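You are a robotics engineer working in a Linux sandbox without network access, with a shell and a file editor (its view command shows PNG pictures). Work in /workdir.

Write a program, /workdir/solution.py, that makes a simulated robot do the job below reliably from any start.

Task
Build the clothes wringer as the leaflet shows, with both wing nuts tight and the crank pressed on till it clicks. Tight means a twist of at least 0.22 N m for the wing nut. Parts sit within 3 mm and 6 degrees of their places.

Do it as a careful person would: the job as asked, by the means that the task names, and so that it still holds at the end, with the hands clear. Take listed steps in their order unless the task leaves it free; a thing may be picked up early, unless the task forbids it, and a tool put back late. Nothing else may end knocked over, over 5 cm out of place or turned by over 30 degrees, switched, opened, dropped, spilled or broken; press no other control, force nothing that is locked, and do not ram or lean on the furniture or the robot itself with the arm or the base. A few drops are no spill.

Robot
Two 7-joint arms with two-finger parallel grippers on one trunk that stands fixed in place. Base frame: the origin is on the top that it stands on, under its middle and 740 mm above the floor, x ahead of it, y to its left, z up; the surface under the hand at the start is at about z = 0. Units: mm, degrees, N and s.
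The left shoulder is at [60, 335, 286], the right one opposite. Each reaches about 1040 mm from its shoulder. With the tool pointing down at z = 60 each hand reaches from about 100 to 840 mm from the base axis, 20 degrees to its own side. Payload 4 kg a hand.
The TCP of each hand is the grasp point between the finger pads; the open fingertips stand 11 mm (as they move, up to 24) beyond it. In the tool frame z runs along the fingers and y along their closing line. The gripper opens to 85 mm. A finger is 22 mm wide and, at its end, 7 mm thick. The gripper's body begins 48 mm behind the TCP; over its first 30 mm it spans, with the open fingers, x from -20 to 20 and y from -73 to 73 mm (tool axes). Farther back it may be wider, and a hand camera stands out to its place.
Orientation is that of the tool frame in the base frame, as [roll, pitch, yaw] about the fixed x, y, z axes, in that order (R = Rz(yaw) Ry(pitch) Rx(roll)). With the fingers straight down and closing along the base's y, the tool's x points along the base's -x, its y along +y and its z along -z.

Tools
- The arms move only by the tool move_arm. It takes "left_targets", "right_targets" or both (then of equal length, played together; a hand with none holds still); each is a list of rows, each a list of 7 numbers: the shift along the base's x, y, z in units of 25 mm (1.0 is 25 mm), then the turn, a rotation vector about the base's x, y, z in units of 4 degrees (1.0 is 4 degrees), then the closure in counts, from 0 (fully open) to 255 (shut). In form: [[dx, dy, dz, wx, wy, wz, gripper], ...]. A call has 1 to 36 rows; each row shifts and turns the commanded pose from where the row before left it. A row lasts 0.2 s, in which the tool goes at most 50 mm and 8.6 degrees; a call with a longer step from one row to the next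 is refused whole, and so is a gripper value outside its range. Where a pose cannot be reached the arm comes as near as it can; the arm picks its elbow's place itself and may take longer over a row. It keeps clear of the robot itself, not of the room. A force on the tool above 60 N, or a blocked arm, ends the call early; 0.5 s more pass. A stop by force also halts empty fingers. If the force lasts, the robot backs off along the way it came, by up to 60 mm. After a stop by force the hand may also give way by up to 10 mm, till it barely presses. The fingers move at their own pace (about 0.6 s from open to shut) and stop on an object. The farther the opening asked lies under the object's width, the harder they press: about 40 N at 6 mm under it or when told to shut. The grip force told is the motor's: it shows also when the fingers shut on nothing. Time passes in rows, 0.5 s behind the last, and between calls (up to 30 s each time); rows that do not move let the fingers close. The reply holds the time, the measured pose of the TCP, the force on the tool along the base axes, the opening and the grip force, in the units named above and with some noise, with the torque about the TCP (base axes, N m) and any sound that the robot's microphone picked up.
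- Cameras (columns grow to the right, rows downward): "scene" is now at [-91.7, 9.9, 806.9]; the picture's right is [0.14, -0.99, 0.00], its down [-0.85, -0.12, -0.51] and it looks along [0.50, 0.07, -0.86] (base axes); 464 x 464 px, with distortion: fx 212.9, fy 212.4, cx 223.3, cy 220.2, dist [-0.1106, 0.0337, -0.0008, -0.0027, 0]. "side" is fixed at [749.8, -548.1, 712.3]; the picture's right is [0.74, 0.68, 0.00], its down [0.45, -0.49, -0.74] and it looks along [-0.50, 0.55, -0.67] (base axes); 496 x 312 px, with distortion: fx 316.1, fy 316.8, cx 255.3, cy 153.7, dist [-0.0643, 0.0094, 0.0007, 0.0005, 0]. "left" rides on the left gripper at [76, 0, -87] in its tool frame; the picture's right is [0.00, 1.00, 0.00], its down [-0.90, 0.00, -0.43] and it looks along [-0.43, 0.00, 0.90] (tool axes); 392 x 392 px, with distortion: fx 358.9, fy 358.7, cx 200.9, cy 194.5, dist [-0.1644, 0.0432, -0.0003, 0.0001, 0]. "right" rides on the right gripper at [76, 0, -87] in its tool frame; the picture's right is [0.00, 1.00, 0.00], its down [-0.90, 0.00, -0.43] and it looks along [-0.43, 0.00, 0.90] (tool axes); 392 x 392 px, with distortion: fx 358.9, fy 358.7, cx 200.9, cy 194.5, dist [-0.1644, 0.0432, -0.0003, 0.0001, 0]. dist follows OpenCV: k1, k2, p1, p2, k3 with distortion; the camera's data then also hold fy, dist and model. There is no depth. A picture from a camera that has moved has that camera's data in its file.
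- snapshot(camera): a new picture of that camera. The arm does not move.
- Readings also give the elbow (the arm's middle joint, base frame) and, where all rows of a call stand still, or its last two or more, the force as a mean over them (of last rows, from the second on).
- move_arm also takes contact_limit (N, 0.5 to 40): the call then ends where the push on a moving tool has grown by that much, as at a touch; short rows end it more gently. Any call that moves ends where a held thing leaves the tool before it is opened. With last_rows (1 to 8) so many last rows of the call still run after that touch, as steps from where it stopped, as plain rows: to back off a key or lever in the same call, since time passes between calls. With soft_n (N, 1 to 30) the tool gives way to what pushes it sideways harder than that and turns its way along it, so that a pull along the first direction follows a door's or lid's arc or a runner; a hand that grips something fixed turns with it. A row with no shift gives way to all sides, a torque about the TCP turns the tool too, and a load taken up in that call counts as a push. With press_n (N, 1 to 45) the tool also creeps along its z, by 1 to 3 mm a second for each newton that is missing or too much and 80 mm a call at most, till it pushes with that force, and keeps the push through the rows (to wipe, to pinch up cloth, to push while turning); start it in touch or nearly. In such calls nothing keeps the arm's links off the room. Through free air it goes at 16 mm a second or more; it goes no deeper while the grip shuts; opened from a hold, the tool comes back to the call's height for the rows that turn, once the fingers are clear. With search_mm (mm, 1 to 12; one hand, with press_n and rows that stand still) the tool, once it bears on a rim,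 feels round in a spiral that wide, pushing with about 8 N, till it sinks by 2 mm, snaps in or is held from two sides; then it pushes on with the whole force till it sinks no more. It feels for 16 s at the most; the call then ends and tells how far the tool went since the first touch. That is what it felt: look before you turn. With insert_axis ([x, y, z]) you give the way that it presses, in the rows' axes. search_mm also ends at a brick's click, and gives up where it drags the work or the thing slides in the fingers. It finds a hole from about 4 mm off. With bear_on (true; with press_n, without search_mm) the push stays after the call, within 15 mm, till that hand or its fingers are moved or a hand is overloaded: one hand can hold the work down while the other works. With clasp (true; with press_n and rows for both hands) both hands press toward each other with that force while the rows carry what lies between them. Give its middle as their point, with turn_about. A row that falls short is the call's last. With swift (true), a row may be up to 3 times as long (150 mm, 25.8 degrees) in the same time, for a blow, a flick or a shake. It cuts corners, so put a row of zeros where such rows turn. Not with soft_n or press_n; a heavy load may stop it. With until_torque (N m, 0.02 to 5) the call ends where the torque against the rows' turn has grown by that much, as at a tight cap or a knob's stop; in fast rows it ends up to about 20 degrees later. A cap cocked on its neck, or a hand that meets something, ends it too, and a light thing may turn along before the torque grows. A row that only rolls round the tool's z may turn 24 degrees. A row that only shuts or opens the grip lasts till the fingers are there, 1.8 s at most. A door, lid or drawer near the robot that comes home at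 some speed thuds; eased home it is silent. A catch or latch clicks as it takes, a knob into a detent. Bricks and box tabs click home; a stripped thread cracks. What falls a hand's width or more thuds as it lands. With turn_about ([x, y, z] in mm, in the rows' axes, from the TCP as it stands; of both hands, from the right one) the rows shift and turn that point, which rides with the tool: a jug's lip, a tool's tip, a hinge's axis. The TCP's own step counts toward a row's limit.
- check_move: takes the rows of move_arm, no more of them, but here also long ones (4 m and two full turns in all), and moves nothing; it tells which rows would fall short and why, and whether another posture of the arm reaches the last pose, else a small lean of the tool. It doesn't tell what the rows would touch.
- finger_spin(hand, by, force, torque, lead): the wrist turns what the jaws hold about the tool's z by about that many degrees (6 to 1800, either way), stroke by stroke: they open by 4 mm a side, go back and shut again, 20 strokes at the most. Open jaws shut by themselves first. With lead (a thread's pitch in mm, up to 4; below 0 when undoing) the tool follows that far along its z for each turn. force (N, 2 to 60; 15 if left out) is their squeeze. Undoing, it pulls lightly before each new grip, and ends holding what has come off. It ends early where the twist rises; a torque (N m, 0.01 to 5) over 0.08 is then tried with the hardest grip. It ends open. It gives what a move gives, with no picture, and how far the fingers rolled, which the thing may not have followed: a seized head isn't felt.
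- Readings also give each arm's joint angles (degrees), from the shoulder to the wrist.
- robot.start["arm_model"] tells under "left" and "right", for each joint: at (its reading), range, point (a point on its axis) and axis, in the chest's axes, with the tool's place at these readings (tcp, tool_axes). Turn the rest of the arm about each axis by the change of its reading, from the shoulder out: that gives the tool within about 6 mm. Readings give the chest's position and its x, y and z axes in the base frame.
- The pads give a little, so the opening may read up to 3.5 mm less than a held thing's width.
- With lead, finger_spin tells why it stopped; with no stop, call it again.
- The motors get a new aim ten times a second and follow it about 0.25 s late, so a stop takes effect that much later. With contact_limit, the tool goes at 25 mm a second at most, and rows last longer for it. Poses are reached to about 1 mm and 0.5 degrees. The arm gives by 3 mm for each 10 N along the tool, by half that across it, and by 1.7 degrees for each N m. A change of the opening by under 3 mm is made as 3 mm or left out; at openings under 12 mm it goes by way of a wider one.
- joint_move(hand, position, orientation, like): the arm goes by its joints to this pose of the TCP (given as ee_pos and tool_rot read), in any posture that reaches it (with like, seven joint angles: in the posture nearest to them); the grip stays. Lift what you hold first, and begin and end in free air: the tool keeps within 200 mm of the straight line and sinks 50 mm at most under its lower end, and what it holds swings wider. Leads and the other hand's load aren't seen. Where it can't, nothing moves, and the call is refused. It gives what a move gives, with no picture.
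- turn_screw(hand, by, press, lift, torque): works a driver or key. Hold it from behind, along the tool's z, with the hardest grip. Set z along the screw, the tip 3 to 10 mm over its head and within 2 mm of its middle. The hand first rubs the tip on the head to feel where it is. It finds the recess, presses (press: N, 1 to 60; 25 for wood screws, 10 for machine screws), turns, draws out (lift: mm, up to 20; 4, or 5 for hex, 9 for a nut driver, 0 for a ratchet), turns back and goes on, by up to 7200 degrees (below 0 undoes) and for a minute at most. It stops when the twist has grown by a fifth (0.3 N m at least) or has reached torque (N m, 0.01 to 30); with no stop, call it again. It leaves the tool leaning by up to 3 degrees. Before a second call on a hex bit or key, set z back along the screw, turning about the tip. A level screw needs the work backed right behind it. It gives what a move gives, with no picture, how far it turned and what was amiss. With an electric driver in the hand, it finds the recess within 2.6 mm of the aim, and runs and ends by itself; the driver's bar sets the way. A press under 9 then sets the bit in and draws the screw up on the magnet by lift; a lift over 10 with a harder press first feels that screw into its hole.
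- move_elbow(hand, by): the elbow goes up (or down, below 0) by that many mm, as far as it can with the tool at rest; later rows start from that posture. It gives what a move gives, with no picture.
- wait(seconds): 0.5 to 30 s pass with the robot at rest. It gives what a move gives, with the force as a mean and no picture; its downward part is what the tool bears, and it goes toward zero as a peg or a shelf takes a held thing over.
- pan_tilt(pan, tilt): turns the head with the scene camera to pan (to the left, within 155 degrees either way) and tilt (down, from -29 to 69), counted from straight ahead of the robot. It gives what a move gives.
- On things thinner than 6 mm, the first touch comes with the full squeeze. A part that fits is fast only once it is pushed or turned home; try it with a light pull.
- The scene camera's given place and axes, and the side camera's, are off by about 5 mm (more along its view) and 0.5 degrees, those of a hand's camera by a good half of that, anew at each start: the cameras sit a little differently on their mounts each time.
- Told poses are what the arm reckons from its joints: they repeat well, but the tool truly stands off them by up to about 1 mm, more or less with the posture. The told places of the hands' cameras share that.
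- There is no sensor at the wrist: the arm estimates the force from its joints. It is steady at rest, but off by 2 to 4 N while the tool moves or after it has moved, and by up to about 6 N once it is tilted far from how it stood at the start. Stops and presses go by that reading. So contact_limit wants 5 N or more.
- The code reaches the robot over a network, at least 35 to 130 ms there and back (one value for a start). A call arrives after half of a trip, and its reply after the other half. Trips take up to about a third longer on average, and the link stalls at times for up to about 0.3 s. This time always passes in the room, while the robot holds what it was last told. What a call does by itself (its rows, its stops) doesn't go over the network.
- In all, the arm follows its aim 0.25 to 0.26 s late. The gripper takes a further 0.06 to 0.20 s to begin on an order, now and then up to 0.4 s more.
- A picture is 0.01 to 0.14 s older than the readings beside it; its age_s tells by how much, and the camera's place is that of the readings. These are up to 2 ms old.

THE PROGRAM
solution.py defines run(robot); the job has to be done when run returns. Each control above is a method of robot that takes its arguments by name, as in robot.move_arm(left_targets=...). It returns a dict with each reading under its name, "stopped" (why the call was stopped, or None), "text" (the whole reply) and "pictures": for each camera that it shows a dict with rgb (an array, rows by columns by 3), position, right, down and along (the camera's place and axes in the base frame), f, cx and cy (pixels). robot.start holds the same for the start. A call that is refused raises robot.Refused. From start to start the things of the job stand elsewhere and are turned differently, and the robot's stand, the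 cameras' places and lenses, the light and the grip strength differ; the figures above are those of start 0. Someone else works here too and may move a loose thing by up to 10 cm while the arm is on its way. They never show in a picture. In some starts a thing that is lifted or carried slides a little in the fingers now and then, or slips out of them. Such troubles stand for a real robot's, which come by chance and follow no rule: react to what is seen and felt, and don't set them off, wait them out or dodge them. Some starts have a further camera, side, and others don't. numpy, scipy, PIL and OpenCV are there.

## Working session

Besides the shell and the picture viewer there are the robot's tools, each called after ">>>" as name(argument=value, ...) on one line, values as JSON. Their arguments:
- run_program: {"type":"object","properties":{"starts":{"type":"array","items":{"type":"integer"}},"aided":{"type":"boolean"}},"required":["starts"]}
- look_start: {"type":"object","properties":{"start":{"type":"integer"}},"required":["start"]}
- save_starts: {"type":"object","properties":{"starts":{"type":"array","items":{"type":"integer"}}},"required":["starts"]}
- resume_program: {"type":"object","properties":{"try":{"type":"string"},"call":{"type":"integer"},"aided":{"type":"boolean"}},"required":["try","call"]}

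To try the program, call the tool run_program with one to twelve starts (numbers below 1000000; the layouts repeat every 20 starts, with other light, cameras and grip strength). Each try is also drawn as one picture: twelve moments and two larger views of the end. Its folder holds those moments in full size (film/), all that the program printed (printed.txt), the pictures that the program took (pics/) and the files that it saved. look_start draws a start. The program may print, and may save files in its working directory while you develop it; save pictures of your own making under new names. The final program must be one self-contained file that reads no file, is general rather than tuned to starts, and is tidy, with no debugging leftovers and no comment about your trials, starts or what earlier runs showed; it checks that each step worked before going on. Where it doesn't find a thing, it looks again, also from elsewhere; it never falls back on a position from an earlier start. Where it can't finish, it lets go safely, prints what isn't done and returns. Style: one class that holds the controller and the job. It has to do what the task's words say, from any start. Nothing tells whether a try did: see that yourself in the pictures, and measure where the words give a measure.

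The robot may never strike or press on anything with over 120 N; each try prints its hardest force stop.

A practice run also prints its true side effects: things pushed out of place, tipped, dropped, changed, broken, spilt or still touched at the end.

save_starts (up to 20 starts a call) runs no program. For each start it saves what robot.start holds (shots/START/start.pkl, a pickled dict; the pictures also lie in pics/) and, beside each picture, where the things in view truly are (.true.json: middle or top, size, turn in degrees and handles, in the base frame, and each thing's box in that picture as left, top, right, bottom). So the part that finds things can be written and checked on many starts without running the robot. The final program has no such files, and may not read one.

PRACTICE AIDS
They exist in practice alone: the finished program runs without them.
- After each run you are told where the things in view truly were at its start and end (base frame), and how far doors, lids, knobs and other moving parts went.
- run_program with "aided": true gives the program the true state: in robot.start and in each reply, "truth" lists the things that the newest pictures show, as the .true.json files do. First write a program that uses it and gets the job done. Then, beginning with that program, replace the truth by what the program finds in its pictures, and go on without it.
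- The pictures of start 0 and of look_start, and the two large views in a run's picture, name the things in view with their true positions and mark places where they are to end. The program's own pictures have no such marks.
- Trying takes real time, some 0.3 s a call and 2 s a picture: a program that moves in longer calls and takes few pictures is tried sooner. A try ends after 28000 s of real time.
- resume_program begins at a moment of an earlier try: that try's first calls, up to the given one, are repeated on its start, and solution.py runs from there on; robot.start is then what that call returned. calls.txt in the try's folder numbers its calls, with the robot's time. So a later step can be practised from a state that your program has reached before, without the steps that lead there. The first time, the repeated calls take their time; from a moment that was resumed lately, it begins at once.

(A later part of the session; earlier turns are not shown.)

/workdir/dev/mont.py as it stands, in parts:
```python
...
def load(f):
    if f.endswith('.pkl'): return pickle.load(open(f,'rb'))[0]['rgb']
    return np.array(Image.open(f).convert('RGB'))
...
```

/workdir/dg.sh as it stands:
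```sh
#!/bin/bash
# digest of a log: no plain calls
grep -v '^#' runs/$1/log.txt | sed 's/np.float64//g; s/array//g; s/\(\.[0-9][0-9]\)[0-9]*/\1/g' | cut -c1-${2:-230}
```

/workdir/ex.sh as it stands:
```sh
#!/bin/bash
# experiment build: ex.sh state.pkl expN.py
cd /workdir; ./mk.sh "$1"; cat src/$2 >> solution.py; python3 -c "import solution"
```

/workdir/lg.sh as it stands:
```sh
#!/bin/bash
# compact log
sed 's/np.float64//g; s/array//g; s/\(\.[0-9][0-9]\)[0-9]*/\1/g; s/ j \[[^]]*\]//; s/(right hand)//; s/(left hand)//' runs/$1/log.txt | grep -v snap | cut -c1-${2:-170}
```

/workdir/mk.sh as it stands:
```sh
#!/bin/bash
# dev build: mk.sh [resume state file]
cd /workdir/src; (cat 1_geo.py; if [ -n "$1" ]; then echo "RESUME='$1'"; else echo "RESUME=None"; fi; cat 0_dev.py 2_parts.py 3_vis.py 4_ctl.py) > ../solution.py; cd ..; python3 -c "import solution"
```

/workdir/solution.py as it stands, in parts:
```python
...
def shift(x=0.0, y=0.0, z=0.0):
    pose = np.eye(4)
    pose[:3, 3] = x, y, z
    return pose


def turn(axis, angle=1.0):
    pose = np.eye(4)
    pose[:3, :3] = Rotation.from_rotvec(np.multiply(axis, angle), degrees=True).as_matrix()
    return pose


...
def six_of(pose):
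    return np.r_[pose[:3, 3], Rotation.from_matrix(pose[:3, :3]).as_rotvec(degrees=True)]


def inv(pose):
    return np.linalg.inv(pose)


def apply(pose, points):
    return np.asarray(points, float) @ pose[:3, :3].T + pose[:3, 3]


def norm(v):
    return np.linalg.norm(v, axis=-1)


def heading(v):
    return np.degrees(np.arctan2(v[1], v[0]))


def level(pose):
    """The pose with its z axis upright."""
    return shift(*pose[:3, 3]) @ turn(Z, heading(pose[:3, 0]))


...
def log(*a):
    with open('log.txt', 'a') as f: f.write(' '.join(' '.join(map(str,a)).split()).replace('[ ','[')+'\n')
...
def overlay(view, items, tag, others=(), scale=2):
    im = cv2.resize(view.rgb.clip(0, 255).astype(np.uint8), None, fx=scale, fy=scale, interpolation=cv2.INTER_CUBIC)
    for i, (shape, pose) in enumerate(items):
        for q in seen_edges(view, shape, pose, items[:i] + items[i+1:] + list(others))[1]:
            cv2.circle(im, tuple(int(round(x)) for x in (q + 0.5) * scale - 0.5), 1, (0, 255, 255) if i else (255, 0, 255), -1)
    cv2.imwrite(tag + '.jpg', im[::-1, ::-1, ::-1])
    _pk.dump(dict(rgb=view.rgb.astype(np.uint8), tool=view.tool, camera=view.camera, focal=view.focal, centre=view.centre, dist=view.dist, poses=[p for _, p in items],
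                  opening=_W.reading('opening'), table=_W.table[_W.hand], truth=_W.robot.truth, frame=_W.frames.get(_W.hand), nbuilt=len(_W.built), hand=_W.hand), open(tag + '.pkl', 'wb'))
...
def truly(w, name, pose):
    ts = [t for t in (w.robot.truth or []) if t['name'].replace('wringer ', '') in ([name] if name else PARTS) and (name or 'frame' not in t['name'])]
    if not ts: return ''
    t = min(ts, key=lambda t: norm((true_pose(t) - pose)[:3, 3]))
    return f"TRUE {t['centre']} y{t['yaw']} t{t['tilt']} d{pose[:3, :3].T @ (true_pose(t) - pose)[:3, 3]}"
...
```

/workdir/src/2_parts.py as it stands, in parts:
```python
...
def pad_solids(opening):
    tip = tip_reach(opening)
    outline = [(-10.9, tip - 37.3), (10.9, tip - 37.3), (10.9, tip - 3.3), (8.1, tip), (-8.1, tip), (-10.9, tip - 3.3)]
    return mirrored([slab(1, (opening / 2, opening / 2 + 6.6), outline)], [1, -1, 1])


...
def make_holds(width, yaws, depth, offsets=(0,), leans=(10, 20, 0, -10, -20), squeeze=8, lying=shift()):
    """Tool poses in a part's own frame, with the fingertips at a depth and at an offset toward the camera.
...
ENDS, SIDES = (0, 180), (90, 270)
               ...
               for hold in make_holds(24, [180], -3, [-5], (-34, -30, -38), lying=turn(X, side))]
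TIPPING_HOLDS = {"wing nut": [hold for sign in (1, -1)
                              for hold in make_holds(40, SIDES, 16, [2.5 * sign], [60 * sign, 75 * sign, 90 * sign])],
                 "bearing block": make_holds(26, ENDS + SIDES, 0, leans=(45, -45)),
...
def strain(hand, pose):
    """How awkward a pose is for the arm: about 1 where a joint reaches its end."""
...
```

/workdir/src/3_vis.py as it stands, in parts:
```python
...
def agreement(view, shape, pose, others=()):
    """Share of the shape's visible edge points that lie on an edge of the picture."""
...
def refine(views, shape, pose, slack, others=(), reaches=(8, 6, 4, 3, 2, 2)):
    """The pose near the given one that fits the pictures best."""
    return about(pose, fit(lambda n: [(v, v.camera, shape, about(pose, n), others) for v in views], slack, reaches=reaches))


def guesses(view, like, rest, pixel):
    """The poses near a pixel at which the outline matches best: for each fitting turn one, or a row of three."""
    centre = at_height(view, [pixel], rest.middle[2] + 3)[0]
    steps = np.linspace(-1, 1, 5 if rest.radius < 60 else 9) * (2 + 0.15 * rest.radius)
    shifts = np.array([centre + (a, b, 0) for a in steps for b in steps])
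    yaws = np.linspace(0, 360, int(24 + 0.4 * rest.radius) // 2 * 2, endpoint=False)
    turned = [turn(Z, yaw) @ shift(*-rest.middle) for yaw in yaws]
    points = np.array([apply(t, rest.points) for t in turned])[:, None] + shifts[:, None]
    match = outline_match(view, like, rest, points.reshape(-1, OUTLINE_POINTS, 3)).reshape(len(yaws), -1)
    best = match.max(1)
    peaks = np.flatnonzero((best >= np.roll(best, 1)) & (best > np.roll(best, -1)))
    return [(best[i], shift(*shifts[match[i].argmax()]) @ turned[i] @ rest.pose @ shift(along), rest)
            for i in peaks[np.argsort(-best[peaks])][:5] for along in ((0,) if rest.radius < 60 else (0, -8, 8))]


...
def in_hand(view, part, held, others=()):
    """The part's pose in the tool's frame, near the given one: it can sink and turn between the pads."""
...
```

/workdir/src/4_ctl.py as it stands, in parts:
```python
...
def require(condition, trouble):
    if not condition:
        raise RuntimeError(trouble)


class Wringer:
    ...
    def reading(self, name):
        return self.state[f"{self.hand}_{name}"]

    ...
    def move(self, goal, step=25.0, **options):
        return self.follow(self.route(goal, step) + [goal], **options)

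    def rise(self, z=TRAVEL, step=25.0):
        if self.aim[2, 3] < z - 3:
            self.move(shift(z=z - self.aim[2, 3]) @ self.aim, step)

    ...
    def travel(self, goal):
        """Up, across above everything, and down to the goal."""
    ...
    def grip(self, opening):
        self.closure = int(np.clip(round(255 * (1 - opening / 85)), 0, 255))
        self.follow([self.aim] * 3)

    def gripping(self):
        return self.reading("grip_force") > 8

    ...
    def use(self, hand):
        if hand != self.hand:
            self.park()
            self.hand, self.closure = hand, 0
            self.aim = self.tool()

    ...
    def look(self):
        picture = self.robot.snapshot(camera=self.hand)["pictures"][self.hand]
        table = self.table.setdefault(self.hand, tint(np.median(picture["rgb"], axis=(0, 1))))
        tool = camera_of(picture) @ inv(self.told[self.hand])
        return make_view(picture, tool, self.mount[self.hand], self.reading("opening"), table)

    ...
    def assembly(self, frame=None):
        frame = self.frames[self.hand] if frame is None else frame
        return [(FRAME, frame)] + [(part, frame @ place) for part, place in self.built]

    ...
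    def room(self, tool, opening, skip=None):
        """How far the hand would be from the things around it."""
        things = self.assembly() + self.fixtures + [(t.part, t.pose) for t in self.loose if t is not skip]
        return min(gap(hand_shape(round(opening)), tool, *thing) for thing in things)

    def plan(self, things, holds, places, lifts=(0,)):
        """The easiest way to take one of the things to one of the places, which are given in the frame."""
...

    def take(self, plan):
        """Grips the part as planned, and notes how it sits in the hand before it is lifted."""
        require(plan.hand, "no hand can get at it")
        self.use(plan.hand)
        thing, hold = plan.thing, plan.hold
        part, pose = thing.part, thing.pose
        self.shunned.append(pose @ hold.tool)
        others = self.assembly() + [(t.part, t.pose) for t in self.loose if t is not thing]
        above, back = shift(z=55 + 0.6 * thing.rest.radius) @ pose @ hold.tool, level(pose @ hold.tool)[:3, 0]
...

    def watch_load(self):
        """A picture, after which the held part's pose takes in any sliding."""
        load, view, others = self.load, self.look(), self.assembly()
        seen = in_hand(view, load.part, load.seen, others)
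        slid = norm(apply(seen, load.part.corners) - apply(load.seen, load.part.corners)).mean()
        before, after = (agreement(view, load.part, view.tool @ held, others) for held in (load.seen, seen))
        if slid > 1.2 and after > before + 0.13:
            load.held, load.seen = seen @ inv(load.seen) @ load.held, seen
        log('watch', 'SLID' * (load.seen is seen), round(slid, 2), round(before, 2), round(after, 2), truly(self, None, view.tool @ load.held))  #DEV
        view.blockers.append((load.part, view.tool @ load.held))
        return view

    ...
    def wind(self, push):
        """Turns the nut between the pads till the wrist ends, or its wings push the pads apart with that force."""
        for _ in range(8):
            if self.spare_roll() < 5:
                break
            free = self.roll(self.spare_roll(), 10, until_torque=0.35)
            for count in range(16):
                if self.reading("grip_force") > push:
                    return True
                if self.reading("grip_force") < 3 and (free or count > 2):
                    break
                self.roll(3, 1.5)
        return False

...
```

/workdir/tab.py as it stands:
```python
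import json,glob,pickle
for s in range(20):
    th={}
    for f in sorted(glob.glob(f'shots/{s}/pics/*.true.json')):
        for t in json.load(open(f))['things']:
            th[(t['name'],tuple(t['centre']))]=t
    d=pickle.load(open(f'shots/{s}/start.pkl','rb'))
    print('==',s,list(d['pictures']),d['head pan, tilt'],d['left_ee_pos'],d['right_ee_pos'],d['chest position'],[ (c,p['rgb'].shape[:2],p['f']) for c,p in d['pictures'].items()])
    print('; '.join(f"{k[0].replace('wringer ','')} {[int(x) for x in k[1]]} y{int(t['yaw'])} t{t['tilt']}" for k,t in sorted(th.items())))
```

```bash
cd /workdir && cat dev/mont.py; ls runs/025_start9 | head -80; ./dg.sh 025_start9 220 | head -60; python3 tab.py | grep -i -E "nut|crank|layout|^[0-9]" | head -120
```

```text
import sys,pickle,numpy as np,cv2,json
from PIL import Image
def load(f):
    if f.endswith('.pkl'): return pickle.load(open(f,'rb'))[0]['rgb']
    return np.array(Image.open(f).convert('RGB'))
def mont(fs,cols,scale=1,rot=False,out='/tmp/m.png',label=True):
    ims=[]
    for f in fs:
        im=load(f) if isinstance(f,str) else f
        if rot: im=im[::-1,::-1]
        im=cv2.resize(im,None,fx=scale,fy=scale,interpolation=cv2.INTER_CUBIC if scale>=1 else cv2.INTER_AREA)
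        if label and isinstance(f,str): cv2.putText(im,f.split('/')[-1][:-4],(3,14),0,0.5,(255,255,0),1)
        ims.append(im)
    h=max(i.shape[0] for i in ims); w=max(i.shape[1] for i in ims)
    rows=(len(ims)+cols-1)//cols
    W=np.zeros((rows*h,cols*w,3),np.uint8)
    for k,im in enumerate(ims): W[(k//cols)*h:(k//cols)*h+im.shape[0],(k%cols)*w:(k%cols)*w+im.shape[1]]=im
    Image.fromarray(W).save(out)
if __name__=='__main__':
    a=sys.argv
    mont(a[5:],int(a[2]),float(a[3]),a[4]=='r',a[1])
calls.txt
film
film.png
log.txt
o432_seated.jpg
o432_seated.pkl
o510_inspect.jpg
o510_inspect.pkl
o515_near.jpg
o515_near.pkl
o519_near.jpg
o519_near.pkl
o550_survey0.jpg
o550_survey0.pkl
o550_survey1.jpg
o550_survey1.pkl
o550_survey2.jpg
o550_survey2.pkl
o550_survey3.jpg
o550_survey3.pkl
o550_survey4.jpg
o550_survey4.pkl
o558_seated.jpg
o558_seated.pkl
o562_seated.jpg
o562_seated.pkl
o566_inspect.jpg
o566_inspect.pkl
o571_near.jpg
o571_near.pkl
o575_near.jpg
o575_near.pkl
o607_survey0.jpg
o607_survey0.pkl
o607_survey1.jpg
o607_survey1.pkl
o607_survey2.jpg
o607_survey2.pkl
o607_survey3.jpg
o607_survey3.pkl
o607_survey4.jpg
o607_survey4.pkl
o615_seated.jpg
o615_seated.pkl
o619_seated.jpg
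o619_seated.pkl
o623_inspect.jpg
o623_inspect.pkl
o632_near.jpg
o632_near.pkl
o636_near.jpg
o636_near.pkl
o667_survey0.jpg
o667_survey0.pkl
o667_survey1.jpg
o667_survey1.pkl
o667_survey2.jpg
o667_survey2.pkl
o667_survey3.jpg
o667_survey3.pkl
o667_survey4.jpg
o667_survey4.pkl
o675_seated.jpg
o675_seated.pkl
o679_seated.jpg
o679_seated.pkl
o707_survey0.jpg
o707_survey0.pkl
o707_survey1.jpg
o707_survey1.pkl
o707_survey2.jpg
o707_survey2.pkl
o707_survey3.jpg
o707_survey3.pkl
o707_survey4.jpg
o707_survey4.pkl
o715_seated.jpg
o715_seated.pkl
o719_seated.jpg
o719_seated.pkl
==== KEEP wing nut 427
SEATED wing nut True [-0.33 0.62 -0.79 -0.04 0.02 59.73] 0.93 0.8 TRUE [285.0, 31.0, 201.0] y-21.0 t0 d[-0.01 -1.12 0.29]
TWIST 14 0.03 0.03
TWIST 17 0.71 -0.1
==== KEEP wing nut 505
inspect wing nut [((1.17), ([144.99, -58.69, 11.93]), 175, ([-0., 1., 0.])), ((0.91), ([150.29, -58.07, 12.02]), -172, ([-0., 1., 0.]))]
plan wing nut 0.79 right ((0.39), (0.19), ((0.20), 0), ([0. , 17.25, 27.4 , -46.72, 46.72, 80.93]), (-94.50), (-50.54))
near [1.08 -1.69 0.11] 0.54 TRUE [147.0, -47.0, 13.0] y177.0 t90 d[-0.33 0.96 1.9 ]
near [1.5 -1.61 0.49] [146.48 -60.31 12.42] [0.57, 0.5] TRUE [147.0, -47.0, 13.0] y177.0 t90 d[0.03 0.58 1.82]
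TROUBLE wing nut the fingers missed it
found crank [158.85 -74.37 14.69] -91 [0.09 0.99 0.06] 1.25
found wing nut [154.61 -70.7 11.99] -163 [0. 1. -0.] 1.11
missing []
SEATED wing nut False [-0.13 -0.18 -1.28 -0.01 -0.02 154.53] 0.13 0.03 TRUE [285.0, 31.0, 193.0] y-56.0 t0 d[-156.64 -114.74 -7.27]
SEATED wing nut False [-0.11 -0.1 -1.19 0.01 -0.01 0.62] 0.2 0.03 TRUE [285.0, 31.0, 193.0] y-56.0 t0 d[191.12 34.08 -7.35]
inspect wing nut [((1.31), ([157.49, -70.65, 12.05]), -153, ([-0., 1., 0.]))]
plan wing nut 0.76 right ((0.37), (0.18), ((0.20), 0), ([0. , 17.25, 27.4 , -46.72, 46.72, 80.93]), (-63.19), (-50.54))
near [0.93 -1.94 0.23] 0.54 TRUE [152.0, -61.0, 13.0] y-155.0 t95 d[0.8 1.72 1.82]
near [-0.75 1.04 3.18] [156.74 -69.61 15.23] [0.51, 0.48] TRUE [152.0, -61.0, 13.0] y-155.0 t95 d[0.78 -1.23 -1.59]
TROUBLE wing nut the fingers missed it
found crank [159.04 -74.67 14.74] -91 [0.09 0.99 0.06] 1.34
found wing nut [159.42 -71.19 12.02] -158 [0. 1. 0.] 1.31
missing []
SEATED wing nut False [-0.1 0.15 -1.2 -0.02 -0.01 15.96] 0.15 0.04 TRUE [285.0, 31.0, 193.0] y-56.0 t0 d[193.25 -17.93 -7.32]
SEATED wing nut False [0.01 0.05 -6.05 -0.01 -0. 10.83] 0.22 0.02 TRUE [285.0, 31.0, 193.0] y-56.0 t0 d[193.99 -0.46 -2.45]
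inspect wing nut [((1.2), ([160.87, -71.79, 11.99]), -158, ([-0., 1., -0.]))]
plan wing nut 0.95 left ((0.70), (0.04), ((0.19), 0), ([0. , 19.52, 21.9 , -58.11, -58.11, -75.73]), (112.46), (9.41))
near [-0.98 0.56 0. ] 0.66 TRUE [156.0, -61.0, 13.0] y-156.0 t90 d[-0.63 1.01 -0.55]
near [-1.74 0.79 -3.07] [159.13 -71. 8.92] [0.67, 0.59] TRUE [156.0, -61.0, 13.0] y-156.0 t90 d[-1.27 4.08 -1.02]
TROUBLE wing nut the fingers missed it
missing ['wing nut', 'crank']
SEATED wing nut False [-0.02 -0.01 -6.01 -0.01 0. 146.83] 0.18 0.02 TRUE [285.0, 31.0, 193.0] y-56.0 t0 d[-139.72 -134.04 -2.5 ]
SEATED wing nut False [-0.09 -0.04 -6.12 -0.01 -0. 148.38] 0.14 0.01 TRUE [285.0, 31.0, 193.0] y-56.0 t0 d[-143.34 -130.26 -2.4 ]
TROUBLE wing nut it is not to be seen
found crank [159.64 -79.37 14.71] -86 [0.09 0.99 0.05] 1.22
found wing nut [162.03 -75.7 12. ] -153 [0. 1. 0.] 1.22
missing []
SEATED wing nut False [0.01 -0.15 -5.97 0.01 -0. -6.33] 0.21 0.04 TRUE [285.0, 31.0, 193.0] y-56.0 t0 d[185.14 56.65 -2.55]
SEATED wing nut False [-0.07 -0.03 -6.07 -0.01 -0.01 146.18] 0.15 0.0 TRUE [285.0, 31.0, 193.0] y-56.0 t0 d[-138.22 -135.66 -2.46]
inspect wing nut [((1.12), ([163.7 , -75.29, 11.95]), -145, ([-0., 1., 0.])), ((1.1), ([162.73, -75.95, 11.97]), -148, ([-0., 1., -0.]))]
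plan wing nut 1.06 left ((0.69), (0.17), ((0.19), 0), ([0. , 19.52, 21.9 , -58.11, -58.11, -75.73]), (124.76), (9.41))
near [-0.1 -0.29 0.01] 0.62 TRUE [157.0, -66.0, 13.0] y-146.0 t90 d[0.12 1.04 0.13]
near [-0.59 -0.71 1.79] [163.12 -76. 13.74] [0.7, 0.71] TRUE [157.0, -66.0, 13.0] y-146.0 t90 d[-0.52 -0.74 0.23]
TROUBLE wing nut the fingers missed it
END 1393.8
bearing block [187, -205, 15] y-90 t0; bearing block [249, -205, 15] y-90 t0; crank roller [280, 441, 24] y-90 t90; drip pan [280, 293, 15] y0 t0; leaf spring [280, -269, 13] y0 t0; pressure block [311, -205, 18] y-90 t0; pressure block [358, -180, 18] y85 t0; roller tray [280, 365, 7] y-90 t0; top bar [280, -351, 12] y0 t0; top roller [265, 371, 24] y-90 t90; wing nut [177, 88, 16] y0 t0; wing nut [177, 160, 16] y0 t0; crank [178, -9, 17] y0 t85; frame [385, 101, 101] y-4 t0; leaflet [535, -220, 133] y-90 t0; tray [280, -285, 7] y-90 t0
bearing block [187, -155, 15] y-90 t0; bearing block [249, -155, 15] y-90 t0; crank roller [280, 491, 24] y-90 t90; drip pan [280, 343, 15] y0 t0; leaf spring [280, -219, 13] y0 t0; pressure block [311, -155, 18] y-90 t0; pressure block [373, -155, 18] y-90 t0; roller tray [280, 415, 7] y-90 t0; top bar [280, -301, 12] y0 t0; top roller [265, 421, 24] y-90 t90; wing nut [177, 138, 16] y0 t0; wing nut [177, 210, 16] y0 t0; crank [178, 41, 17] y0 t85; frame [327, 132, 101] y101 t0; leaflet [538, -166, 133] y-91 t0; tray [280, -235, 7] y-90 t0
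bearing block [237, -205, 15] y-90 t0; bearing block [299, -205, 15] y-90 t0; crank roller [330, 441, 24] y-90 t90; crank tray [235, 58, 8] y-92 t0; drip pan [330, 293, 15] y0 t0; leaf spring [330, -269, 13] y0 t0; pressure block [361, -205, 18] y-90 t0; pressure block [440, -225, 18] y-166 t0; top bar [330, -351, 12] y0 t0; top roller [315, 371, 24] y-90 t90; wing nut [236, 86, 16] y-2 t0; wing nut [238, 158, 16] y-2 t0; crank [234, -11, 17] y-2 t85; frame [393, 77, 101] y-78 t0; leaflet [590, -223, 133] y-91 t0; tray [330, -285, 7] y-90 t0
bearing block [187, -205, 15] y-90 t0; bearing block [249, -205, 15] y-90 t0; crank roller [280, 441, 24] y-90 t90; drip pan [280, 293, 15] y0 t0; leaf spring [280, -269, 13] y0 t0; pressure block [317, -191, 18] y-95 t0; pressure block [373, -205, 18] y-90 t0; roller tray [280, 365, 7] y-90 t0; top bar [280, -351, 12] y0 t0; top roller [265, 371, 24] y-90 t90; wing nut [156, 70, 13] y175 t90; wing nut [197, 155, 16] y-3 t0; crank [188, -14, 17] y-4 t85; frame [343, 42, 101] y-97 t0; leaflet [535, -220, 133] y-90 t0; tray [280, -285, 7] y-90 t0
bearing block [187, -305, 15] y-90 t0; bearing block [249, -305, 15] y-90 t0; crank roller [280, 341, 24] y-90 t90; drip pan [280, 193, 15] y0 t0; leaf spring [280, -369, 13] y0 t0; pressure block [299, -320, 18] y2 t0; pressure block [352, -318, 18] y-114 t0; top bar [280, -451, 12] y0 t0; top roller [265, 271, 24] y-90 t90; wing nut [203, 44, 16] y-2 t0; wing nut [222, -27, 13] y126 t90; crank [197, -125, 17] y-3 t85; frame [343, -82, 101] y-96 t0; leaflet [545, -289, 133] y-90 t0; tray [280, -385, 7] y-90 t0
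bearing block [187, -155, 15] y-90 t0; bearing block [249, -155, 15] y-90 t0; crank roller [280, 491, 24] y-90 t90; drip pan [280, 343, 15] y0 t0; leaf spring [280, -219, 13] y0 t0; pressure block [294, -150, 18] y51 t0; pressure block [346, -172, 18] y-55 t0; roller tray [280, 415, 7] y-90 t0; top bar [280, -301, 12] y0 t0; top roller [265, 421, 24] y-90 t90; wing nut [186, 200, 16] y2 t0; wing nut [200, 141, 13] y-74 t90; crank [193, 31, 17] y2 t85; frame [349, 118, 101] y-92 t0; leaflet [545, -155, 133] y-90 t0; tray [280, -235, 7] y-90 t0
bearing block [187, -205, 15] y-90 t0; bearing block [249, -205, 15] y-90 t0; crank roller [280, 441, 24] y-90 t90; drip pan [280, 293, 15] y0 t0; leaf spring [280, -269, 13] y0 t0; pressure block [311, -205, 18] y-90 t0; pressure block [391, -182, 18] y16 t0; roller tray [280, 365, 7] y-90 t0; top bar [280, -351, 12] y0 t0; top roller [265, 371, 24] y-90 t90; wing nut [177, 160, 16] y0 t0; wing nut [195, 50, 13] y173 t90; crank [178, -9, 17] y0 t85; frame [327, 52, 101] y-85 t0; leaflet [538, -219, 133] y-92 t0; tray [280, -285, 7] y-90 t0
bearing block [237, -255, 15] y-90 t0; bearing block [299, -255, 15] y-90 t0; crank roller [330, 391, 24] y-90 t90; drip pan [330, 243, 15] y0 t0; leaf spring [330, -319, 13] y0 t0; pressure block [351, -234, 18] y29 t0; pressure block [446, -270, 18] y-142 t0; roller tray [330, 315, 7] y-90 t0; top bar [330, -401, 12] y0 t0; top roller [315, 321, 24] y-90 t90; wing nut [227, 38, 16] y0 t0; wing nut [227, 110, 16] y0 t0; crank [228, -59, 17] y0 t85; frame [371, 28, 101] y-85 t0; leaflet [585, -270, 133] y-90 t0; tray [330, -335, 7] y-90 t0
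bearing block [187, -255, 15] y-90 t0; bearing block [249, -255, 15] y-90 t0; crank roller [280, 391, 24] y-90 t90; drip pan [280, 243, 15] y0 t0; leaf spring [280, -319, 13] y0 t0; pressure block [311, -255, 18] y-90 t0; pressure block [394, -270, 18] y87 t0; top bar [280, -401, 12] y0 t0; top roller [265, 321, 24] y-90 t90; wing nut [177, 38, 16] y0 t0; wing nut [177, 110, 16] y0 t0; crank [178, -59, 17] y0 t85; frame [331, -4, 101] y-82 t0; leaflet [537, -287, 133] y-91 t0; tray [280, -335, 7] y-90 t0
bearing block [187, -305, 15] y-90 t0; bearing block [249, -305, 15] y-90 t0; crank roller [280, 341, 24] y-90 t90; drip pan [280, 193, 15] y0 t0; leaf spring [280, -369, 13] y0 t0; pressure block [320, -296, 18] y89 t0; pressure block [391, -325, 18] y-2 t0; top bar [280, -451, 12] y0 t0; top roller [265, 271, 24] y-90 t90; wing nut [144, -47, 13] y177 t90; wing nut [177, 60, 16] y0 t0; crank [178, -109, 17] y0 t85; frame [319, -60, 101] y-80 t0; leaflet [541, -304, 133] y-91 t0; tray [280, -385, 7] y-90 t0
bearing block [190, -311, 15] y-90 t0; bearing block [252, -311, 15] y-90 t0; crank roller [280, 341, 24] y-90 t90; drip pan [280, 193, 15] y0 t0; leaf spring [282, -376, 13] y0 t0; pressure block [314, -312, 18] y-90 t0; pressure block [390, -333, 18] y14 t0; top bar [282, -458, 12] y0 t0; top roller [265, 271, 24] y-90 t90; wing nut [147, -32, 13] y178 t90; wing nut [181, 47, 16] y1 t0; crank [185, -122, 17] y1 t85; frame [324, -6, 101] y-89 t0; leaflet [535, -320, 133] y-90 t0; tray [282, -392, 7] y-90 t0
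bearing block [187, -305, 15] y-90 t0; bearing block [249, -305, 15] y-90 t0; crank roller [280, 341, 24] y-90 t90; drip pan [280, 193, 15] y0 t0; leaf spring [280, -369, 13] y0 t0; pressure block [311, -305, 18] y-90 t0; pressure block [399, -318, 18] y98 t0; top bar [280, -451, 12] y0 t0; top roller [265, 271, 24] y-90 t90; wing nut [177, 60, 16] y0 t0; wing nut [207, -34, 13] y-73 t90; crank [178, -109, 17] y0 t85; frame [336, -50, 101] y-90 t0; leaflet [538, -347, 133] y-90 t0; tray [280, -385, 7] y-90 t0
bearing block [237, -205, 15] y-90 t0; bearing block [303, -186, 15] y-154 t0; crank roller [330, 441, 24] y-90 t90; crank tray [227, 60, 8] y-90 t0; drip pan [330, 293, 15] y0 t0; leaf spring [330, -269, 13] y0 t0; pressure block [361, -205, 18] y-90 t0; pressure block [423, -205, 18] y-90 t0; roller tray [330, 365, 7] y-90 t0; top bar [330, -351, 12] y0 t0; top roller [315, 371, 24] y-90 t90; wing nut [203, 85, 13] y-162 t90; wing nut [227, 160, 16] y0 t0; crank [228, -9, 17] y0 t85; frame [424, 120, 101] y-167 t0; leaflet [589, -205, 133] y-91 t0
bearing block [237, -155, 15] y-90 t0; bearing block [299, -155, 15] y-90 t0; crank roller [330, 491, 24] y-90 t90; crank tray [240, 97, 8] y-92 t0; drip pan [330, 343, 15] y0 t0; leaf spring [330, -219, 13] y0 t0; pressure block [361, -155, 18] y-90 t0; pressure block [423, -155, 18] y-90 t0; top bar [330, -301, 12] y0 t0; top roller [315, 421, 24] y-90 t90; wing nut [244, 197, 16] y-2 t0; wing nut [267, 116, 13] y-145 t90; crank [238, 28, 17] y-3 t85; frame [397, 105, 101] y-100 t0; leaflet [586, -172, 133] y-89 t0; tray [330, -235, 7] y-90 t0
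bearing block [237, -255, 15] y-90 t0; bearing block [299, -255, 15] y-90 t0; crank roller [330, 391, 24] y-90 t90; crank tray [227, 10, 8] y-90 t0; drip pan [330, 243, 15] y0 t0; leaf spring [330, -319, 13] y0 t0; pressure block [361, -255, 18] y-90 t0; pressure block [450, -240, 18] y170 t0; roller tray [330, 315, 7] y-90 t0; top bar [330, -401, 12] y0 t0; top roller [315, 321, 24] y-90 t90; wing nut [227, 38, 16] y0 t0; wing nut [227, 110, 16] y0 t0; crank [228, -59, 17] y0 t85; frame [396, 21, 101] y-94 t0; leaflet [592, -283, 133] y-92 t0
bearing block [237, -255, 15] y-90 t0; bearing block [299, -255, 15] y-90 t0; crank roller [330, 391, 24] y-90 t90; drip pan [330, 243, 15] y0 t0; leaf spring [330, -319, 13] y0 t0; pressure block [361, -255, 18] y-90 t0; pressure block [436, -261, 18] y-57 t0; roller tray [330, 315, 7] y-90 t0; top bar [330, -401, 12] y0 t0; top roller [315, 321, 24] y-90 t90; wing nut [238, 107, 16] y1 t0; wing nut [261, 25, 13] y128 t90; crank [241, -62, 17] y0 t85; frame [389, 1, 101] y95 t0; leaflet [588, -284, 133] y-90 t0; tray [330, -335, 7] y-90 t0
bearing block [237, -305, 15] y-90 t0; bearing block [299, -305, 15] y-90 t0; crank roller [330, 341, 24] y-90 t90; crank tray [227, -40, 8] y-90 t0; drip pan [330, 193, 15] y0 t0; leaf spring [330, -369, 13] y0 t0; pressure block [361, -305, 18] y-90 t0; pressure block [405, -320, 18] y51 t0; top bar [330, -451, 12] y0 t0; top roller [315, 271, 24] y-90 t90; wing nut [165, -6, 9] y51 t90; wing nut [227, 60, 16] y0 t0; crank [228, -109, 17] y0 t85; frame [361, -64, 101] y-94 t0; leaflet [585, -320, 133] y-90 t0; tray [330, -385, 7] y-90 t0
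bearing block [238, -304, 15] y-91 t0; bearing block [302, -323, 15] y23 t0; crank roller [330, 341, 24] y-90 t90; drip pan [330, 193, 15] y0 t0; leaf spring [331, -369, 13] y-1 t0; pressure block [362, -305, 18] y-91 t0; pressure block [406, -286, 18] y25 t0; roller tray [330, 265, 7] y-90 t0; top bar [330, -451, 12] y-1 t0; top roller [315, 271, 24] y-90 t90; wing nut [198, -14, 13] y-83 t90; wing nut [227, 60, 16] y0 t0; crank [228, -109, 17] y0 t85; frame [368, -40, 101] y-85 t0; leaflet [590, -307, 133] y-90 t0; tray [330, -385, 7] y-91 t0
bearing block [237, -255, 15] y-90 t0; bearing block [299, -255, 15] y-90 t0; crank roller [330, 391, 24] y-90 t90; crank tray [227, 10, 8] y-90 t0; drip pan [330, 243, 15] y0 t0; leaf spring [330, -319, 13] y0 t0; pressure block [361, -255, 18] y-90 t0; pressure block [439, -241, 18] y70 t0; top bar [330, -401, 12] y0 t0; top roller [315, 321, 24] y-90 t90; wing nut [210, 21, 13] y-136 t90; wing nut [227, 110, 16] y0 t0; crank [228, -59, 17] y0 t85; frame [378, 22, 101] y-87 t0; leaflet [585, -270, 133] y-90 t0; tray [330, -335, 7] y-90 t0
bearing block [237, -255, 15] y-90 t0; bearing block [295, -231, 15] y83 t0; crank roller [330, 391, 24] y-90 t90; drip pan [330, 243, 15] y0 t0; leaf spring [330, -319, 13] y0 t0; pressure block [361, -255, 18] y-90 t0; pressure block [423, -255, 18] y-90 t0; roller tray [330, 315, 7] y-90 t0; top bar [330, -401, 12] y0 t0; top roller [315, 321, 24] y-90 t90; wing nut [227, 110, 16] y0 t0; wing nut [258, 17, 13] y90 t90; crank [228, -59, 17] y0 t85; frame [388, -16, 101] y-102 t0; leaflet [585, -270, 133] y-90 t0; tray [330, -335, 7] y-90 t0
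```

```bash
cd /workdir && python3 dev/mont.py /tmp/m.png 3 0.7 n runs/025_start9/o510_inspect.jpg runs/025_start9/o515_near.jpg runs/025_start9/o519_near.jpg runs/025_start9/o571_near.jpg runs/025_start9/o575_near.jpg runs/025_start9/o636_near.jpg; ./lg.sh 025_start9 200 | sed -n '/KEEP wing nut 505/,/TROUBLE/p'
```

```text
==== KEEP wing nut 505
#506 t974/266 3 r [283.6 32.2 290.1] [179.4 0. 80.4] F [1.6 -0.5 -0.8] T [-0.06 0.27 -0.03] o 85.1 0.0
#507 t977/268 11 r [166. -70.6 290. ] [180. -25.1 135.2] F [1.5 -0.1 0.8] T [0.12 0.11 -0.02] o 85.1 0.0
#508 t978/269 move_elbow r {'by': 300} [166.2 -70.4 290. ] [-179.9 -25.1 135.1] F [1.3 -0.2 0.7] T [0.14 0.11 -0.03] o 85.1 0.1
#509 t980/271 9 r [165.1 -70.8 110.7] [-179.9 -24.9 134.8] F [1.1 -0.7 -0.9] T [0.1 0.1 -0.02] o 85.1 0.1
inspect wing nut [((1.17), ([144.99, -58.69, 11.93]), 175, ([-0., 1., 0.])), ((0.91), ([150.29, -58.07, 12.02]), -172, ([-0., 1., 0.]))]
plan wing nut 0.79 right ((0.39), (0.19), ((0.20), 0), ([0. , 17.25, 27.4 , -46.72, 46.72, 80.93]), (-94.50), (-50.54))
#511 t984/274 9 r [164.7 -71.1 290. ] [-180. -24.8 134.8] F [1. -0.1 -0.2] T [0.01 0.11 -0.04] o 85.1 0.1
#512 t987/277 14 r [143.5 -75.8 290.2] [-179.9 30. 85.5] F [0.8 1.6 0.2] T [-0.47 0.03 -0.2 ] o 85.1 0.1
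#513 t988/278 move_elbow r {'by': 300} [143.4 -75.8 290.2] [-179.9 30. 85.5] F [0.3 2.5 -0.7] T [-0.66 -0.04 -0.15] o 85.1 0.1
#514 t991/279 9 r [143.3 -77. 98.2] [-179.9 30.1 85.5] F [0.5 1.5 0. ] T [-0.41 -0.08 0.01] o 85.1 0.0
near [1.08 -1.69 0.11] 0.54 TRUE [147.0, -47.0, 13.0] y177.0 t90 d[-0.33 0.96 1.9 ]
#516 t992/281 3 r [145.9 -33.8 84.2] [-179.8 30. 90. ] F [2.6 1.1 1. ] T [-0.32 0.14 -0.14] o 85.1 0.0
#517 t994/282 3 r [145.9 -33.8 84.2] [-179.9 29.9 90.5] F [2.7 0.57 0.26] T [-0.24 0.2 -0.23] o 51.3 0.0
#518 t995/283 2 r [145.8 -32.7 59.2] [-179.8 30. 90.5] F [1.5 -0.9 -0.1] T [-0.16 -0.02 -0.15] o 51.3 0.0
near [1.5 -1.61 0.49] [146.48 -60.31 12.42] [0.57, 0.5] TRUE [147.0, -47.0, 13.0] y177.0 t90 d[0.03 0.58 1.82]
#520 t998/287 13 r {'contact_limit': 8} [145.8 -33.1 29.2] [-179.8 30.1 91.5] F [2. -1.1 0.2] T [-0.09 0.11 -0.16] o 51.3 0.0
#521 t1000/289 3 r [145.8 -32.6 29.7] [179.9 30. 91.5] F [1.17 0.49 2.28] T [-0.23 0.12 -0.16] o 31.5 0.1
TROUBLE wing nut the fingers missed it
```

View /tmp/m.png

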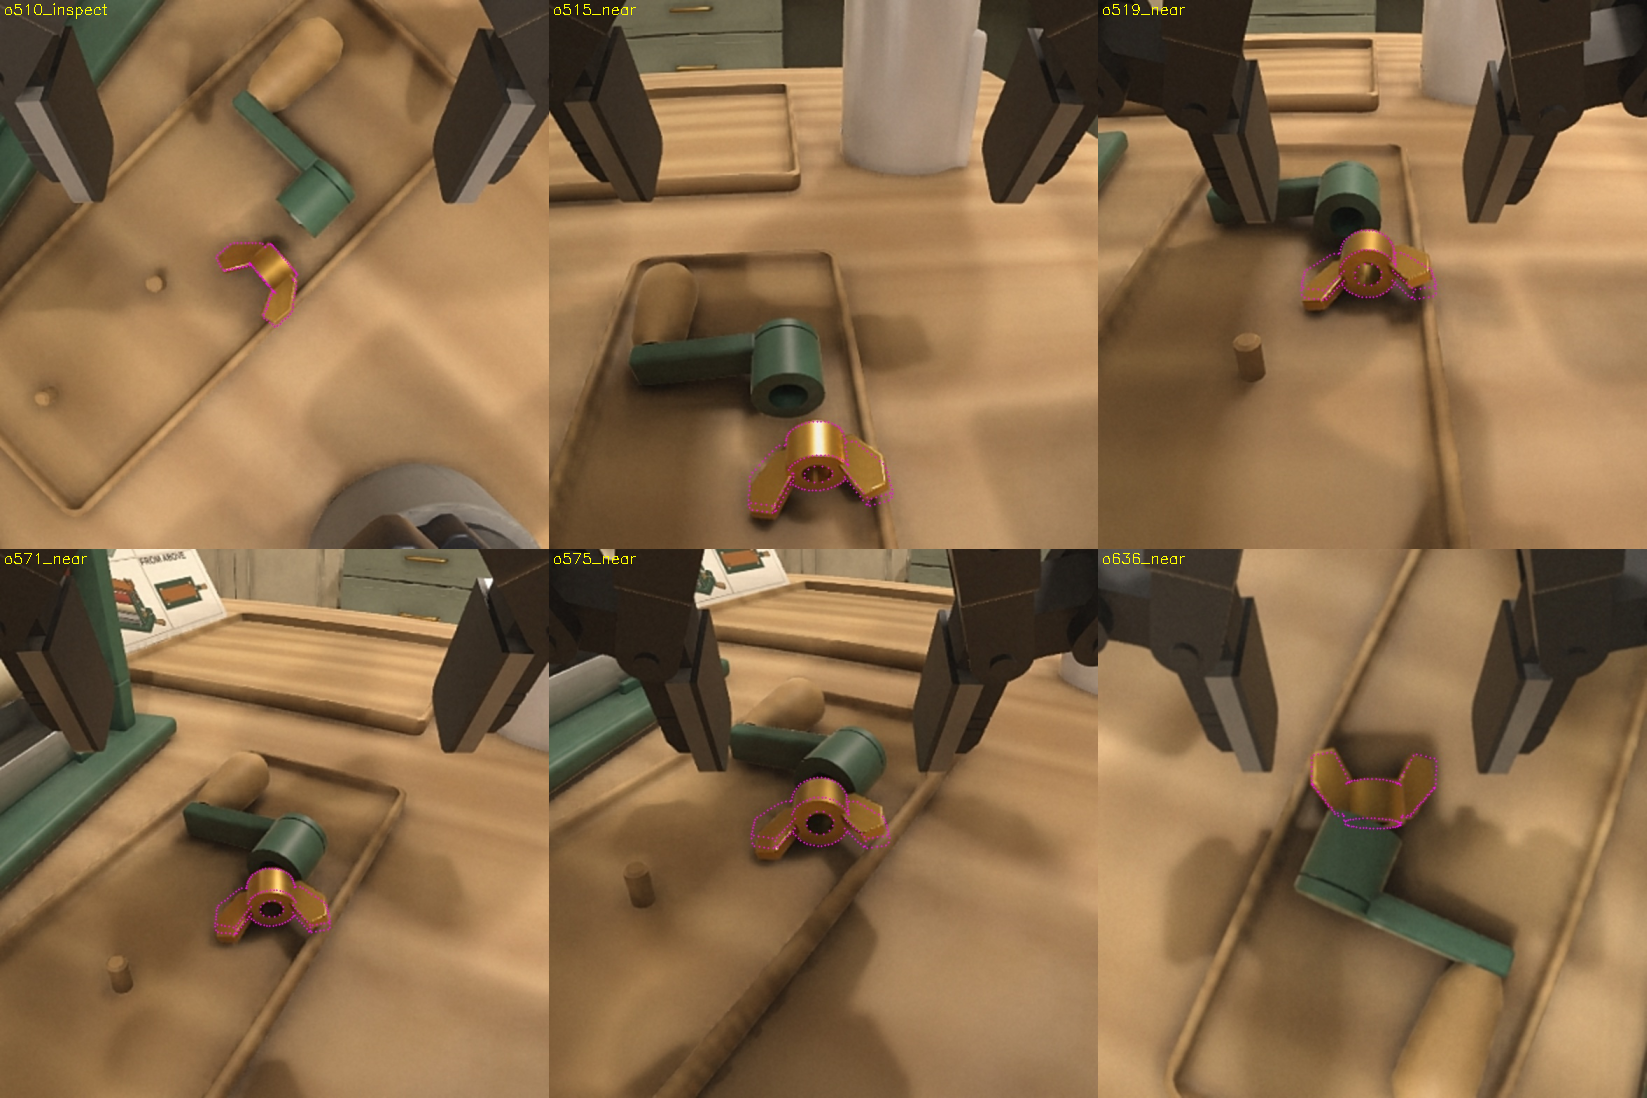

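```bash
cd /workdir && tail -20 solution.py && cp -r src src_025 && python3 - <<'EOF'
import re
def sub(f,a,b,n=1):
    s=open(f).read(); assert s.count(a)>=1,(f,a); assert n!=1 or s.count(a)==1,(a,s.count(a)); open(f,'w').write(s.replace(a,b))
P='src/2_parts.py'; V='src/3_vis.py'; C='src/4_ctl.py'
sub(P,'''TIPPING_HOLDS = {"wing nut": [hold for sign in (1, -1)
                              for hold in make_holds(40, SIDES, 16, [2.5 * sign], [60 * sign, 75 * sign, 90 * sign])],''',
'''TIPPING_HOLDS = {"wing nut": [hold for sign in (1, -1) for lean, beyond in ((60, 0.8), (75, 2.6), (90, 4.6))
                              for hold in make_holds(40, SIDES, 13.5, [beyond * sign], [lean * sign])],''')
sub(V,'''def guesses(view, like, rest, pixel):''','''def can_roll(thing):
    return thing.name == "wing nut" and abs(thing.pose[2, 2]) < 0.7


def laid_flat(thing):
    """The thing's pose without any tilt from the way it rests."""
    yaw = heading((thing.pose @ inv(thing.rest.pose))[:3, 0])
    return shift(*thing.pose[:3, 3]) @ turn(Z, yaw) @ shift(*-thing.rest.pose[:3, 3]) @ thing.rest.pose


def relocate(views, thing, others, heights=(0,), sink=1.0):
    """Renews a loose thing's pose, trying it at these changes of height; gives how well the last picture agrees."""
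    rolls, tilt = ((0, 15, -15), 8) if can_roll(thing) else ((0,), 0.3)
    sight = (views[0].camera - thing.pose)[:3, 3]
    starts = [shift(*sight * z / sight[2]) @ laid_flat(thing) @ turn(Z, roll) for z, roll in product(heights, rolls)]
    poses = [refine(views, thing.part, start, [3, 3, sink, tilt, tilt, 4], others) for start in starts]
    thing.pose = max(poses, key=lambda pose: sum(agreement(view, thing.part, pose, others) for view in views))
    return agreement(views[-1], thing.part, thing.pose, others)


def guesses(view, like, rest, pixel):''')
s=open(C).read()
a=s.index('    def take(self, plan):'); b=s.index('    def watch_load(self):')
s=s[:a]+'''    def see_loose(self, thing, views, **options):
        others = self.assembly() + [(t.part, t.pose) for t in self.loose if t is not thing]
        before = thing.pose  #DEV
        fits = relocate(views, thing, others, **options)
        log('near', thing.pose[:3, 3] - before[:3, 3], thing.pose[:3, 3], np.degrees(np.arcsin(thing.pose[2, :3].clip(-1, 1))), round(fits, 2), truly(self, thing.name, thing.pose))  #DEV
        overlay(views[-1], [(thing.part, thing.pose)], f'o{self.robot.n:03d}_near')  #DEV
        require(fits > 0.33, "it is no longer where it was")

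    def approach(self, thing, hold):
        """Brings the open fingers just above the part, which is looked at from two places on the way."""
        tool = laid_flat(thing) @ hold.tool
        above, back = shift(z=55 + 0.6 * thing.rest.radius) @ tool, level(tool)[:3, 0]
        self.travel(max((shift(*-aside * back) @ above for aside in (45, 30, 15, 0)),
                        key=lambda pose: min(self.room(pose, 85, thing), 12) - 12 * (strain(self.hand, pose) > 1)))
        first = self.look()
        self.see_loose(thing, [first])
        self.move(shift(z=55) @ laid_flat(thing) @ hold.tool)
        self.grip(hold.width + 11)
        self.move(shift(z=30) @ laid_flat(thing) @ hold.tool)
        self.see_loose(thing, [first, self.look()], heights=(0, -4, 6, 12), sink=3)

    def level_wings(self, nut, hold):
        """Rolls a lying nut back till its wings are level, by lowering a fingertip on to each of them."""
        half_way = shift(4.5 * np.arcsin(nut.pose[2, 0]))
        flat = laid_flat(nut) @ half_way
        pads = apply(flat @ hold.tool, np.vstack(pad_solids(25)))
        lowest = pads[pads[:, 2] < pads[:, 2].min() + 0.5].mean(0)
        tool = shift(*apply(flat, [0, 0, 10.5]) + 1.8 * Z - lowest) @ flat @ hold.tool
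        self.grip(25)
        self.move(shift(z=12) @ tool, 4)
        self.move(tool, 0.8, contact_limit=7)
        self.rise(self.aim[2, 3] + 6, 1.5)
        nut.pose = flat @ half_way
        self.move(shift(z=30) @ nut.pose @ hold.tool)
        self.grip(hold.width + 11)
        self.see_loose(nut, [self.look()], sink=0.3)

    def take(self, plan):
        """Grips the part as planned, and notes how it sits in the hand before it is lifted."""
        require(plan.hand, "no hand can get at it")
        self.use(plan.hand)
        thing, hold, part = plan.thing, plan.hold, plan.thing.part
        self.shunned.append(thing.pose @ hold.tool)
        self.approach(thing, hold)
        for _ in range(3):
            if can_roll(thing) and abs(thing.pose[2, 0]) > 0.1:
                self.level_wings(thing, hold)
        goal = laid_flat(thing) @ hold.tool
        self.move(goal, 2.5, contact_limit=8)
        require(norm((self.tool() - goal)[:3, 3]) < 4, "the fingers met something")
        self.grip(hold.width - hold.squeeze)
        require(self.gripping() and abs(self.reading("opening") - hold.width) < 4, "the fingers missed it")
        self.loose = [t for t in self.loose if t is not thing]
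        view, tilt = self.look(), 8 if can_roll(thing) else 0.1
        others = self.assembly() + [(t.part, t.pose) for t in self.loose]
        pose = refine([view], part, thing.pose, [2, 2, 0.05, tilt, tilt, 3], others, (10, 8, 6, 4, 3, 2, 2))
        held = inv(view.tool) @ pose
        self.load = SimpleNamespace(part=part, hold=hold, held=held, seen=in_hand(view, part, held), origin=pose)
        log('held', six_of(held @ hold.tool), 'seen', six_of(self.load.seen @ hold.tool), round(agreement(view, part, pose, others), 2), round(agreement(view, part, view.tool @ self.load.seen), 2), truly(self, thing.name, pose))  #DEV
        overlay(view, [(part, pose)], f'o{self.robot.n:03d}_held')  #DEV
        self.rise(self.aim[2, 3] + 30, 6)

'''+s[b:]
open(C,'w').write(s)
sub(C,'''                if self.reading("grip_force") > push:
                    return True''','''                if self.reading("grip_force") > push and not self.state["stopped"]:
                    return True''')
EOF
./lg.sh 025_start9 200 | sed -n '/TWIST 14/,+3p' | head; ./lg.sh 025_start9 200 | grep -B12 'TWIST 14' | cut -c1-200
```

```text
                keep(self, self.todo[0].name)  #DEV
                self.do_step(self.todo[0])
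                self.todo.pop(0)
            print("The wringer is built.")
        except RuntimeError:
            print("Not done:", ", ".join(step.name for step in self.todo))
            self.recover()
        self.park()


def run(robot):
    return dev_run(robot)  #DEV
    Wringer(robot).build()


_do = Wringer.do_step
def _first(self, step):
    Wringer.do_step = _do
    self.persist(step.name, lambda again: self.tighten(step)); self.built.append((step.part, step.seat))
Wringer.do_step = _first
TWIST 14 0.03 0.03
#491 t955/241 2 r [284.4 31.8 212.1] [179.9 0. 97.3] F [0.61 -0.38 0.49] T [0. 0.02 0.03] o 52.0 0.0
#492 t956/241 1 r [284.7 31.5 212.2] [179.9 0. 107.6] F [1.1 -0.8 -0.2] T [0.04 0.22 0.01] o 52.0 0.0
#493 t957/242 3 r [284.4 31.7 212.2] [179.9 0. 107.5] F [1.3 -0.62 -0.24] T [0.03 0.23 0.04] o 22.1 0.0
#479 t932/206 16 r [285.3 30.3 212.4] [179.8 0. 163.6] F [-0.4 0.4 0.8] T [-0.06 0. 0.09] o 52.4 0.0
#480 t934/207 3 r [285.4 30.1 212.2] [179.8 0. 163.4] F [-0.46 0.42 0.89] T [-0.06 -0.01 0.08] o 22.3 0.0
#481 t939/218 20 r {'until_torque': 0.35} [284.4 30.2 212.2] [-179.7 0. -27. ] F [0.2 -0.9 -0.2] T [0.04 -0.04 0.08] o 22.8 0.5
#482 t940/221 3 r [284.4 30.2 212.1] [-179.7 0. -27. ] F [0.27 -0.76 -0.23] T [0.02 -0.02 0.06] o 52.4 0.1
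#483 t944/224 16 r [284.4 30.2 212.7] [179.9 0. 163.2] F [0.9 -1. -0.8] T [0.03 0.09 0.02] o 52.4 0.0
#484 t946/225 3 r [284.4 30.2 212.6] [179.9 -0.1 163.1] F [0.73 -1.1 -0.53] T [0.07 0.09 0.01] o 21.6 0.0
#485 t948/229 19 r {'until_torque': 0.35} [285.4 30.6 212.3] [-179.9 0.1 103.3] F [3.4 0.1 0.1] T [-0.19 0.28 0.14] o 20.7 6.0 stopped in row 8 : the torque grew by the amount asked; the commanded pos
#486 t949/232 2 r [285.1 30.9 212.2] [180. 0. 100.5] F [2.6 1.5 -0.7] T [-0.37 0.2 0.51] o 22.1 9.8
#487 t950/236 2 r [284.5 31.5 212. ] [-180. 0. 97.3] F [0.8 -1.6 -0.1] T [0.03 0.04 0.48] o 23.7 16.0 stopped in row 2 : the held thing left the tool; the commanded pose is now the measured one
#488 t951/238 2 r [284.4 31.7 212.1] [179.9 0. 97.3] F [0.64 0. 0.42] T [0.01 0. 0.03] o 23.9 0.0 stopped in row 2 : the held thing left the tool; the commanded pose is now the measured one
#489 t953/239 3 r [284.4 31.8 212.1] [179.9 0. 97.3] F [0.6 -0.4 0.51] T [0.01 0. 0.02] o 52.0 0.1
#490 t954/240 2 r [284.4 31.7 212.1] [179.9 0. 97.3] F [0.61 -0.39 0.49] T [0. 0.01 0.03] o 52.0 0.0
TWIST 14 0.03 0.03
```

```bash
cd /workdir && tail -6 solution.py > src/exp6.py && cat src/exp6.py && ls runs/023_start9/state* | tail -3 && ./ex.sh /workdir/runs/023_start9/state_426.pkl exp6.py
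```

```text
_do = Wringer.do_step
def _first(self, step):
    Wringer.do_step = _do
    self.persist(step.name, lambda again: self.tighten(step)); self.built.append((step.part, step.seat))
Wringer.do_step = _first
runs/023_start9/state_426.pkl
runs/023_start9/state_56.pkl
runs/023_start9/state_91.pkl
```

>>> resume_program(try="023_start9", call=426, aided=true)

```text
start 9: the program ran to its end; ended at 1859 s after 556 calls; force stops 0; side effects: none; picture: runs/026_start9/film.png
truly, at the start (base frame, mm): wringer frame middle [319.0, -60.0, 101.0], turned -80.0 degrees; drip pan middle [280.0, 193.0, 15.0], turned 0.0 degrees; bearing block middle [187.0, -305.0, 15.0], turned -90.0 degrees; pressure block middle [320.0, -296.0, 18.0], turned 89.0 degrees; bearing block middle [249.0, -305.0, 15.0], turned -90.0 degrees; pressure block middle [391.0, -325.0, 18.0], turned -2.0 degrees; crank roller middle [280.0, 341.0, 24.0], turned -90.0 degrees; top roller middle [265.0, 271.0, 24.0], turned -90.0 degrees; leaf spring middle [280.0, -369.0, 13.0], turned 0.0 degrees; top bar middle [280.0, -451.0, 12.0], turned 0.0 degrees; wing nut middle [177.0, 60.0, 16.0], turned 0.0 degrees; wing nut middle [144.0, -47.0, 13.0], turned 177.0 degrees; wringer crank middle [178.0, -109.0, 17.0], turned 0.0 degrees; wringer leaflet middle [541.0, -304.0, 133.0], turned -91.0 degrees; wringer tray middle [280.0, -385.0, 7.0], turned -90.0 degrees
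truly, at the end (base frame, mm): wringer frame middle [319.0, -60.0, 101.0], turned -80.0 degrees; drip pan middle [319.0, -61.0, 26.0], turned 100.0 degrees; bearing block middle [303.0, 34.0, 56.0], turned -80.0 degrees; pressure block middle [303.0, 34.0, 132.0], turned -80.0 degrees; crank roller middle [316.0, -43.0, 73.0], turned -171.0 degrees; top roller middle [318.0, -61.0, 112.0], turned 10.0 degrees; top bar middle [319.0, -61.0, 174.0], turned 100.0 degrees; wing nut middle [285.0, 31.0, 193.0], turned -56.0 degrees; wing nut middle [352.0, -151.0, 193.0], turned 79.0 degrees; wringer crank middle [295.0, 100.0, 49.0], turned 9.0 degrees; wringer tray middle [280.0, -385.0, 7.0], turned -90.0 degrees; wringer leaflet middle [541.0, -304.0, 133.0], turned -91.0 degrees; roller tray middle [280.0, 265.0, 7.0], turned -90.0 degrees
wing nut: it is no longer where it was
crank: it is not on the roller
crank: it is not on the roller
crank: it is not on the roller
crank: it is not on the roller
crank: it is not on the roller
Not done: crank
```

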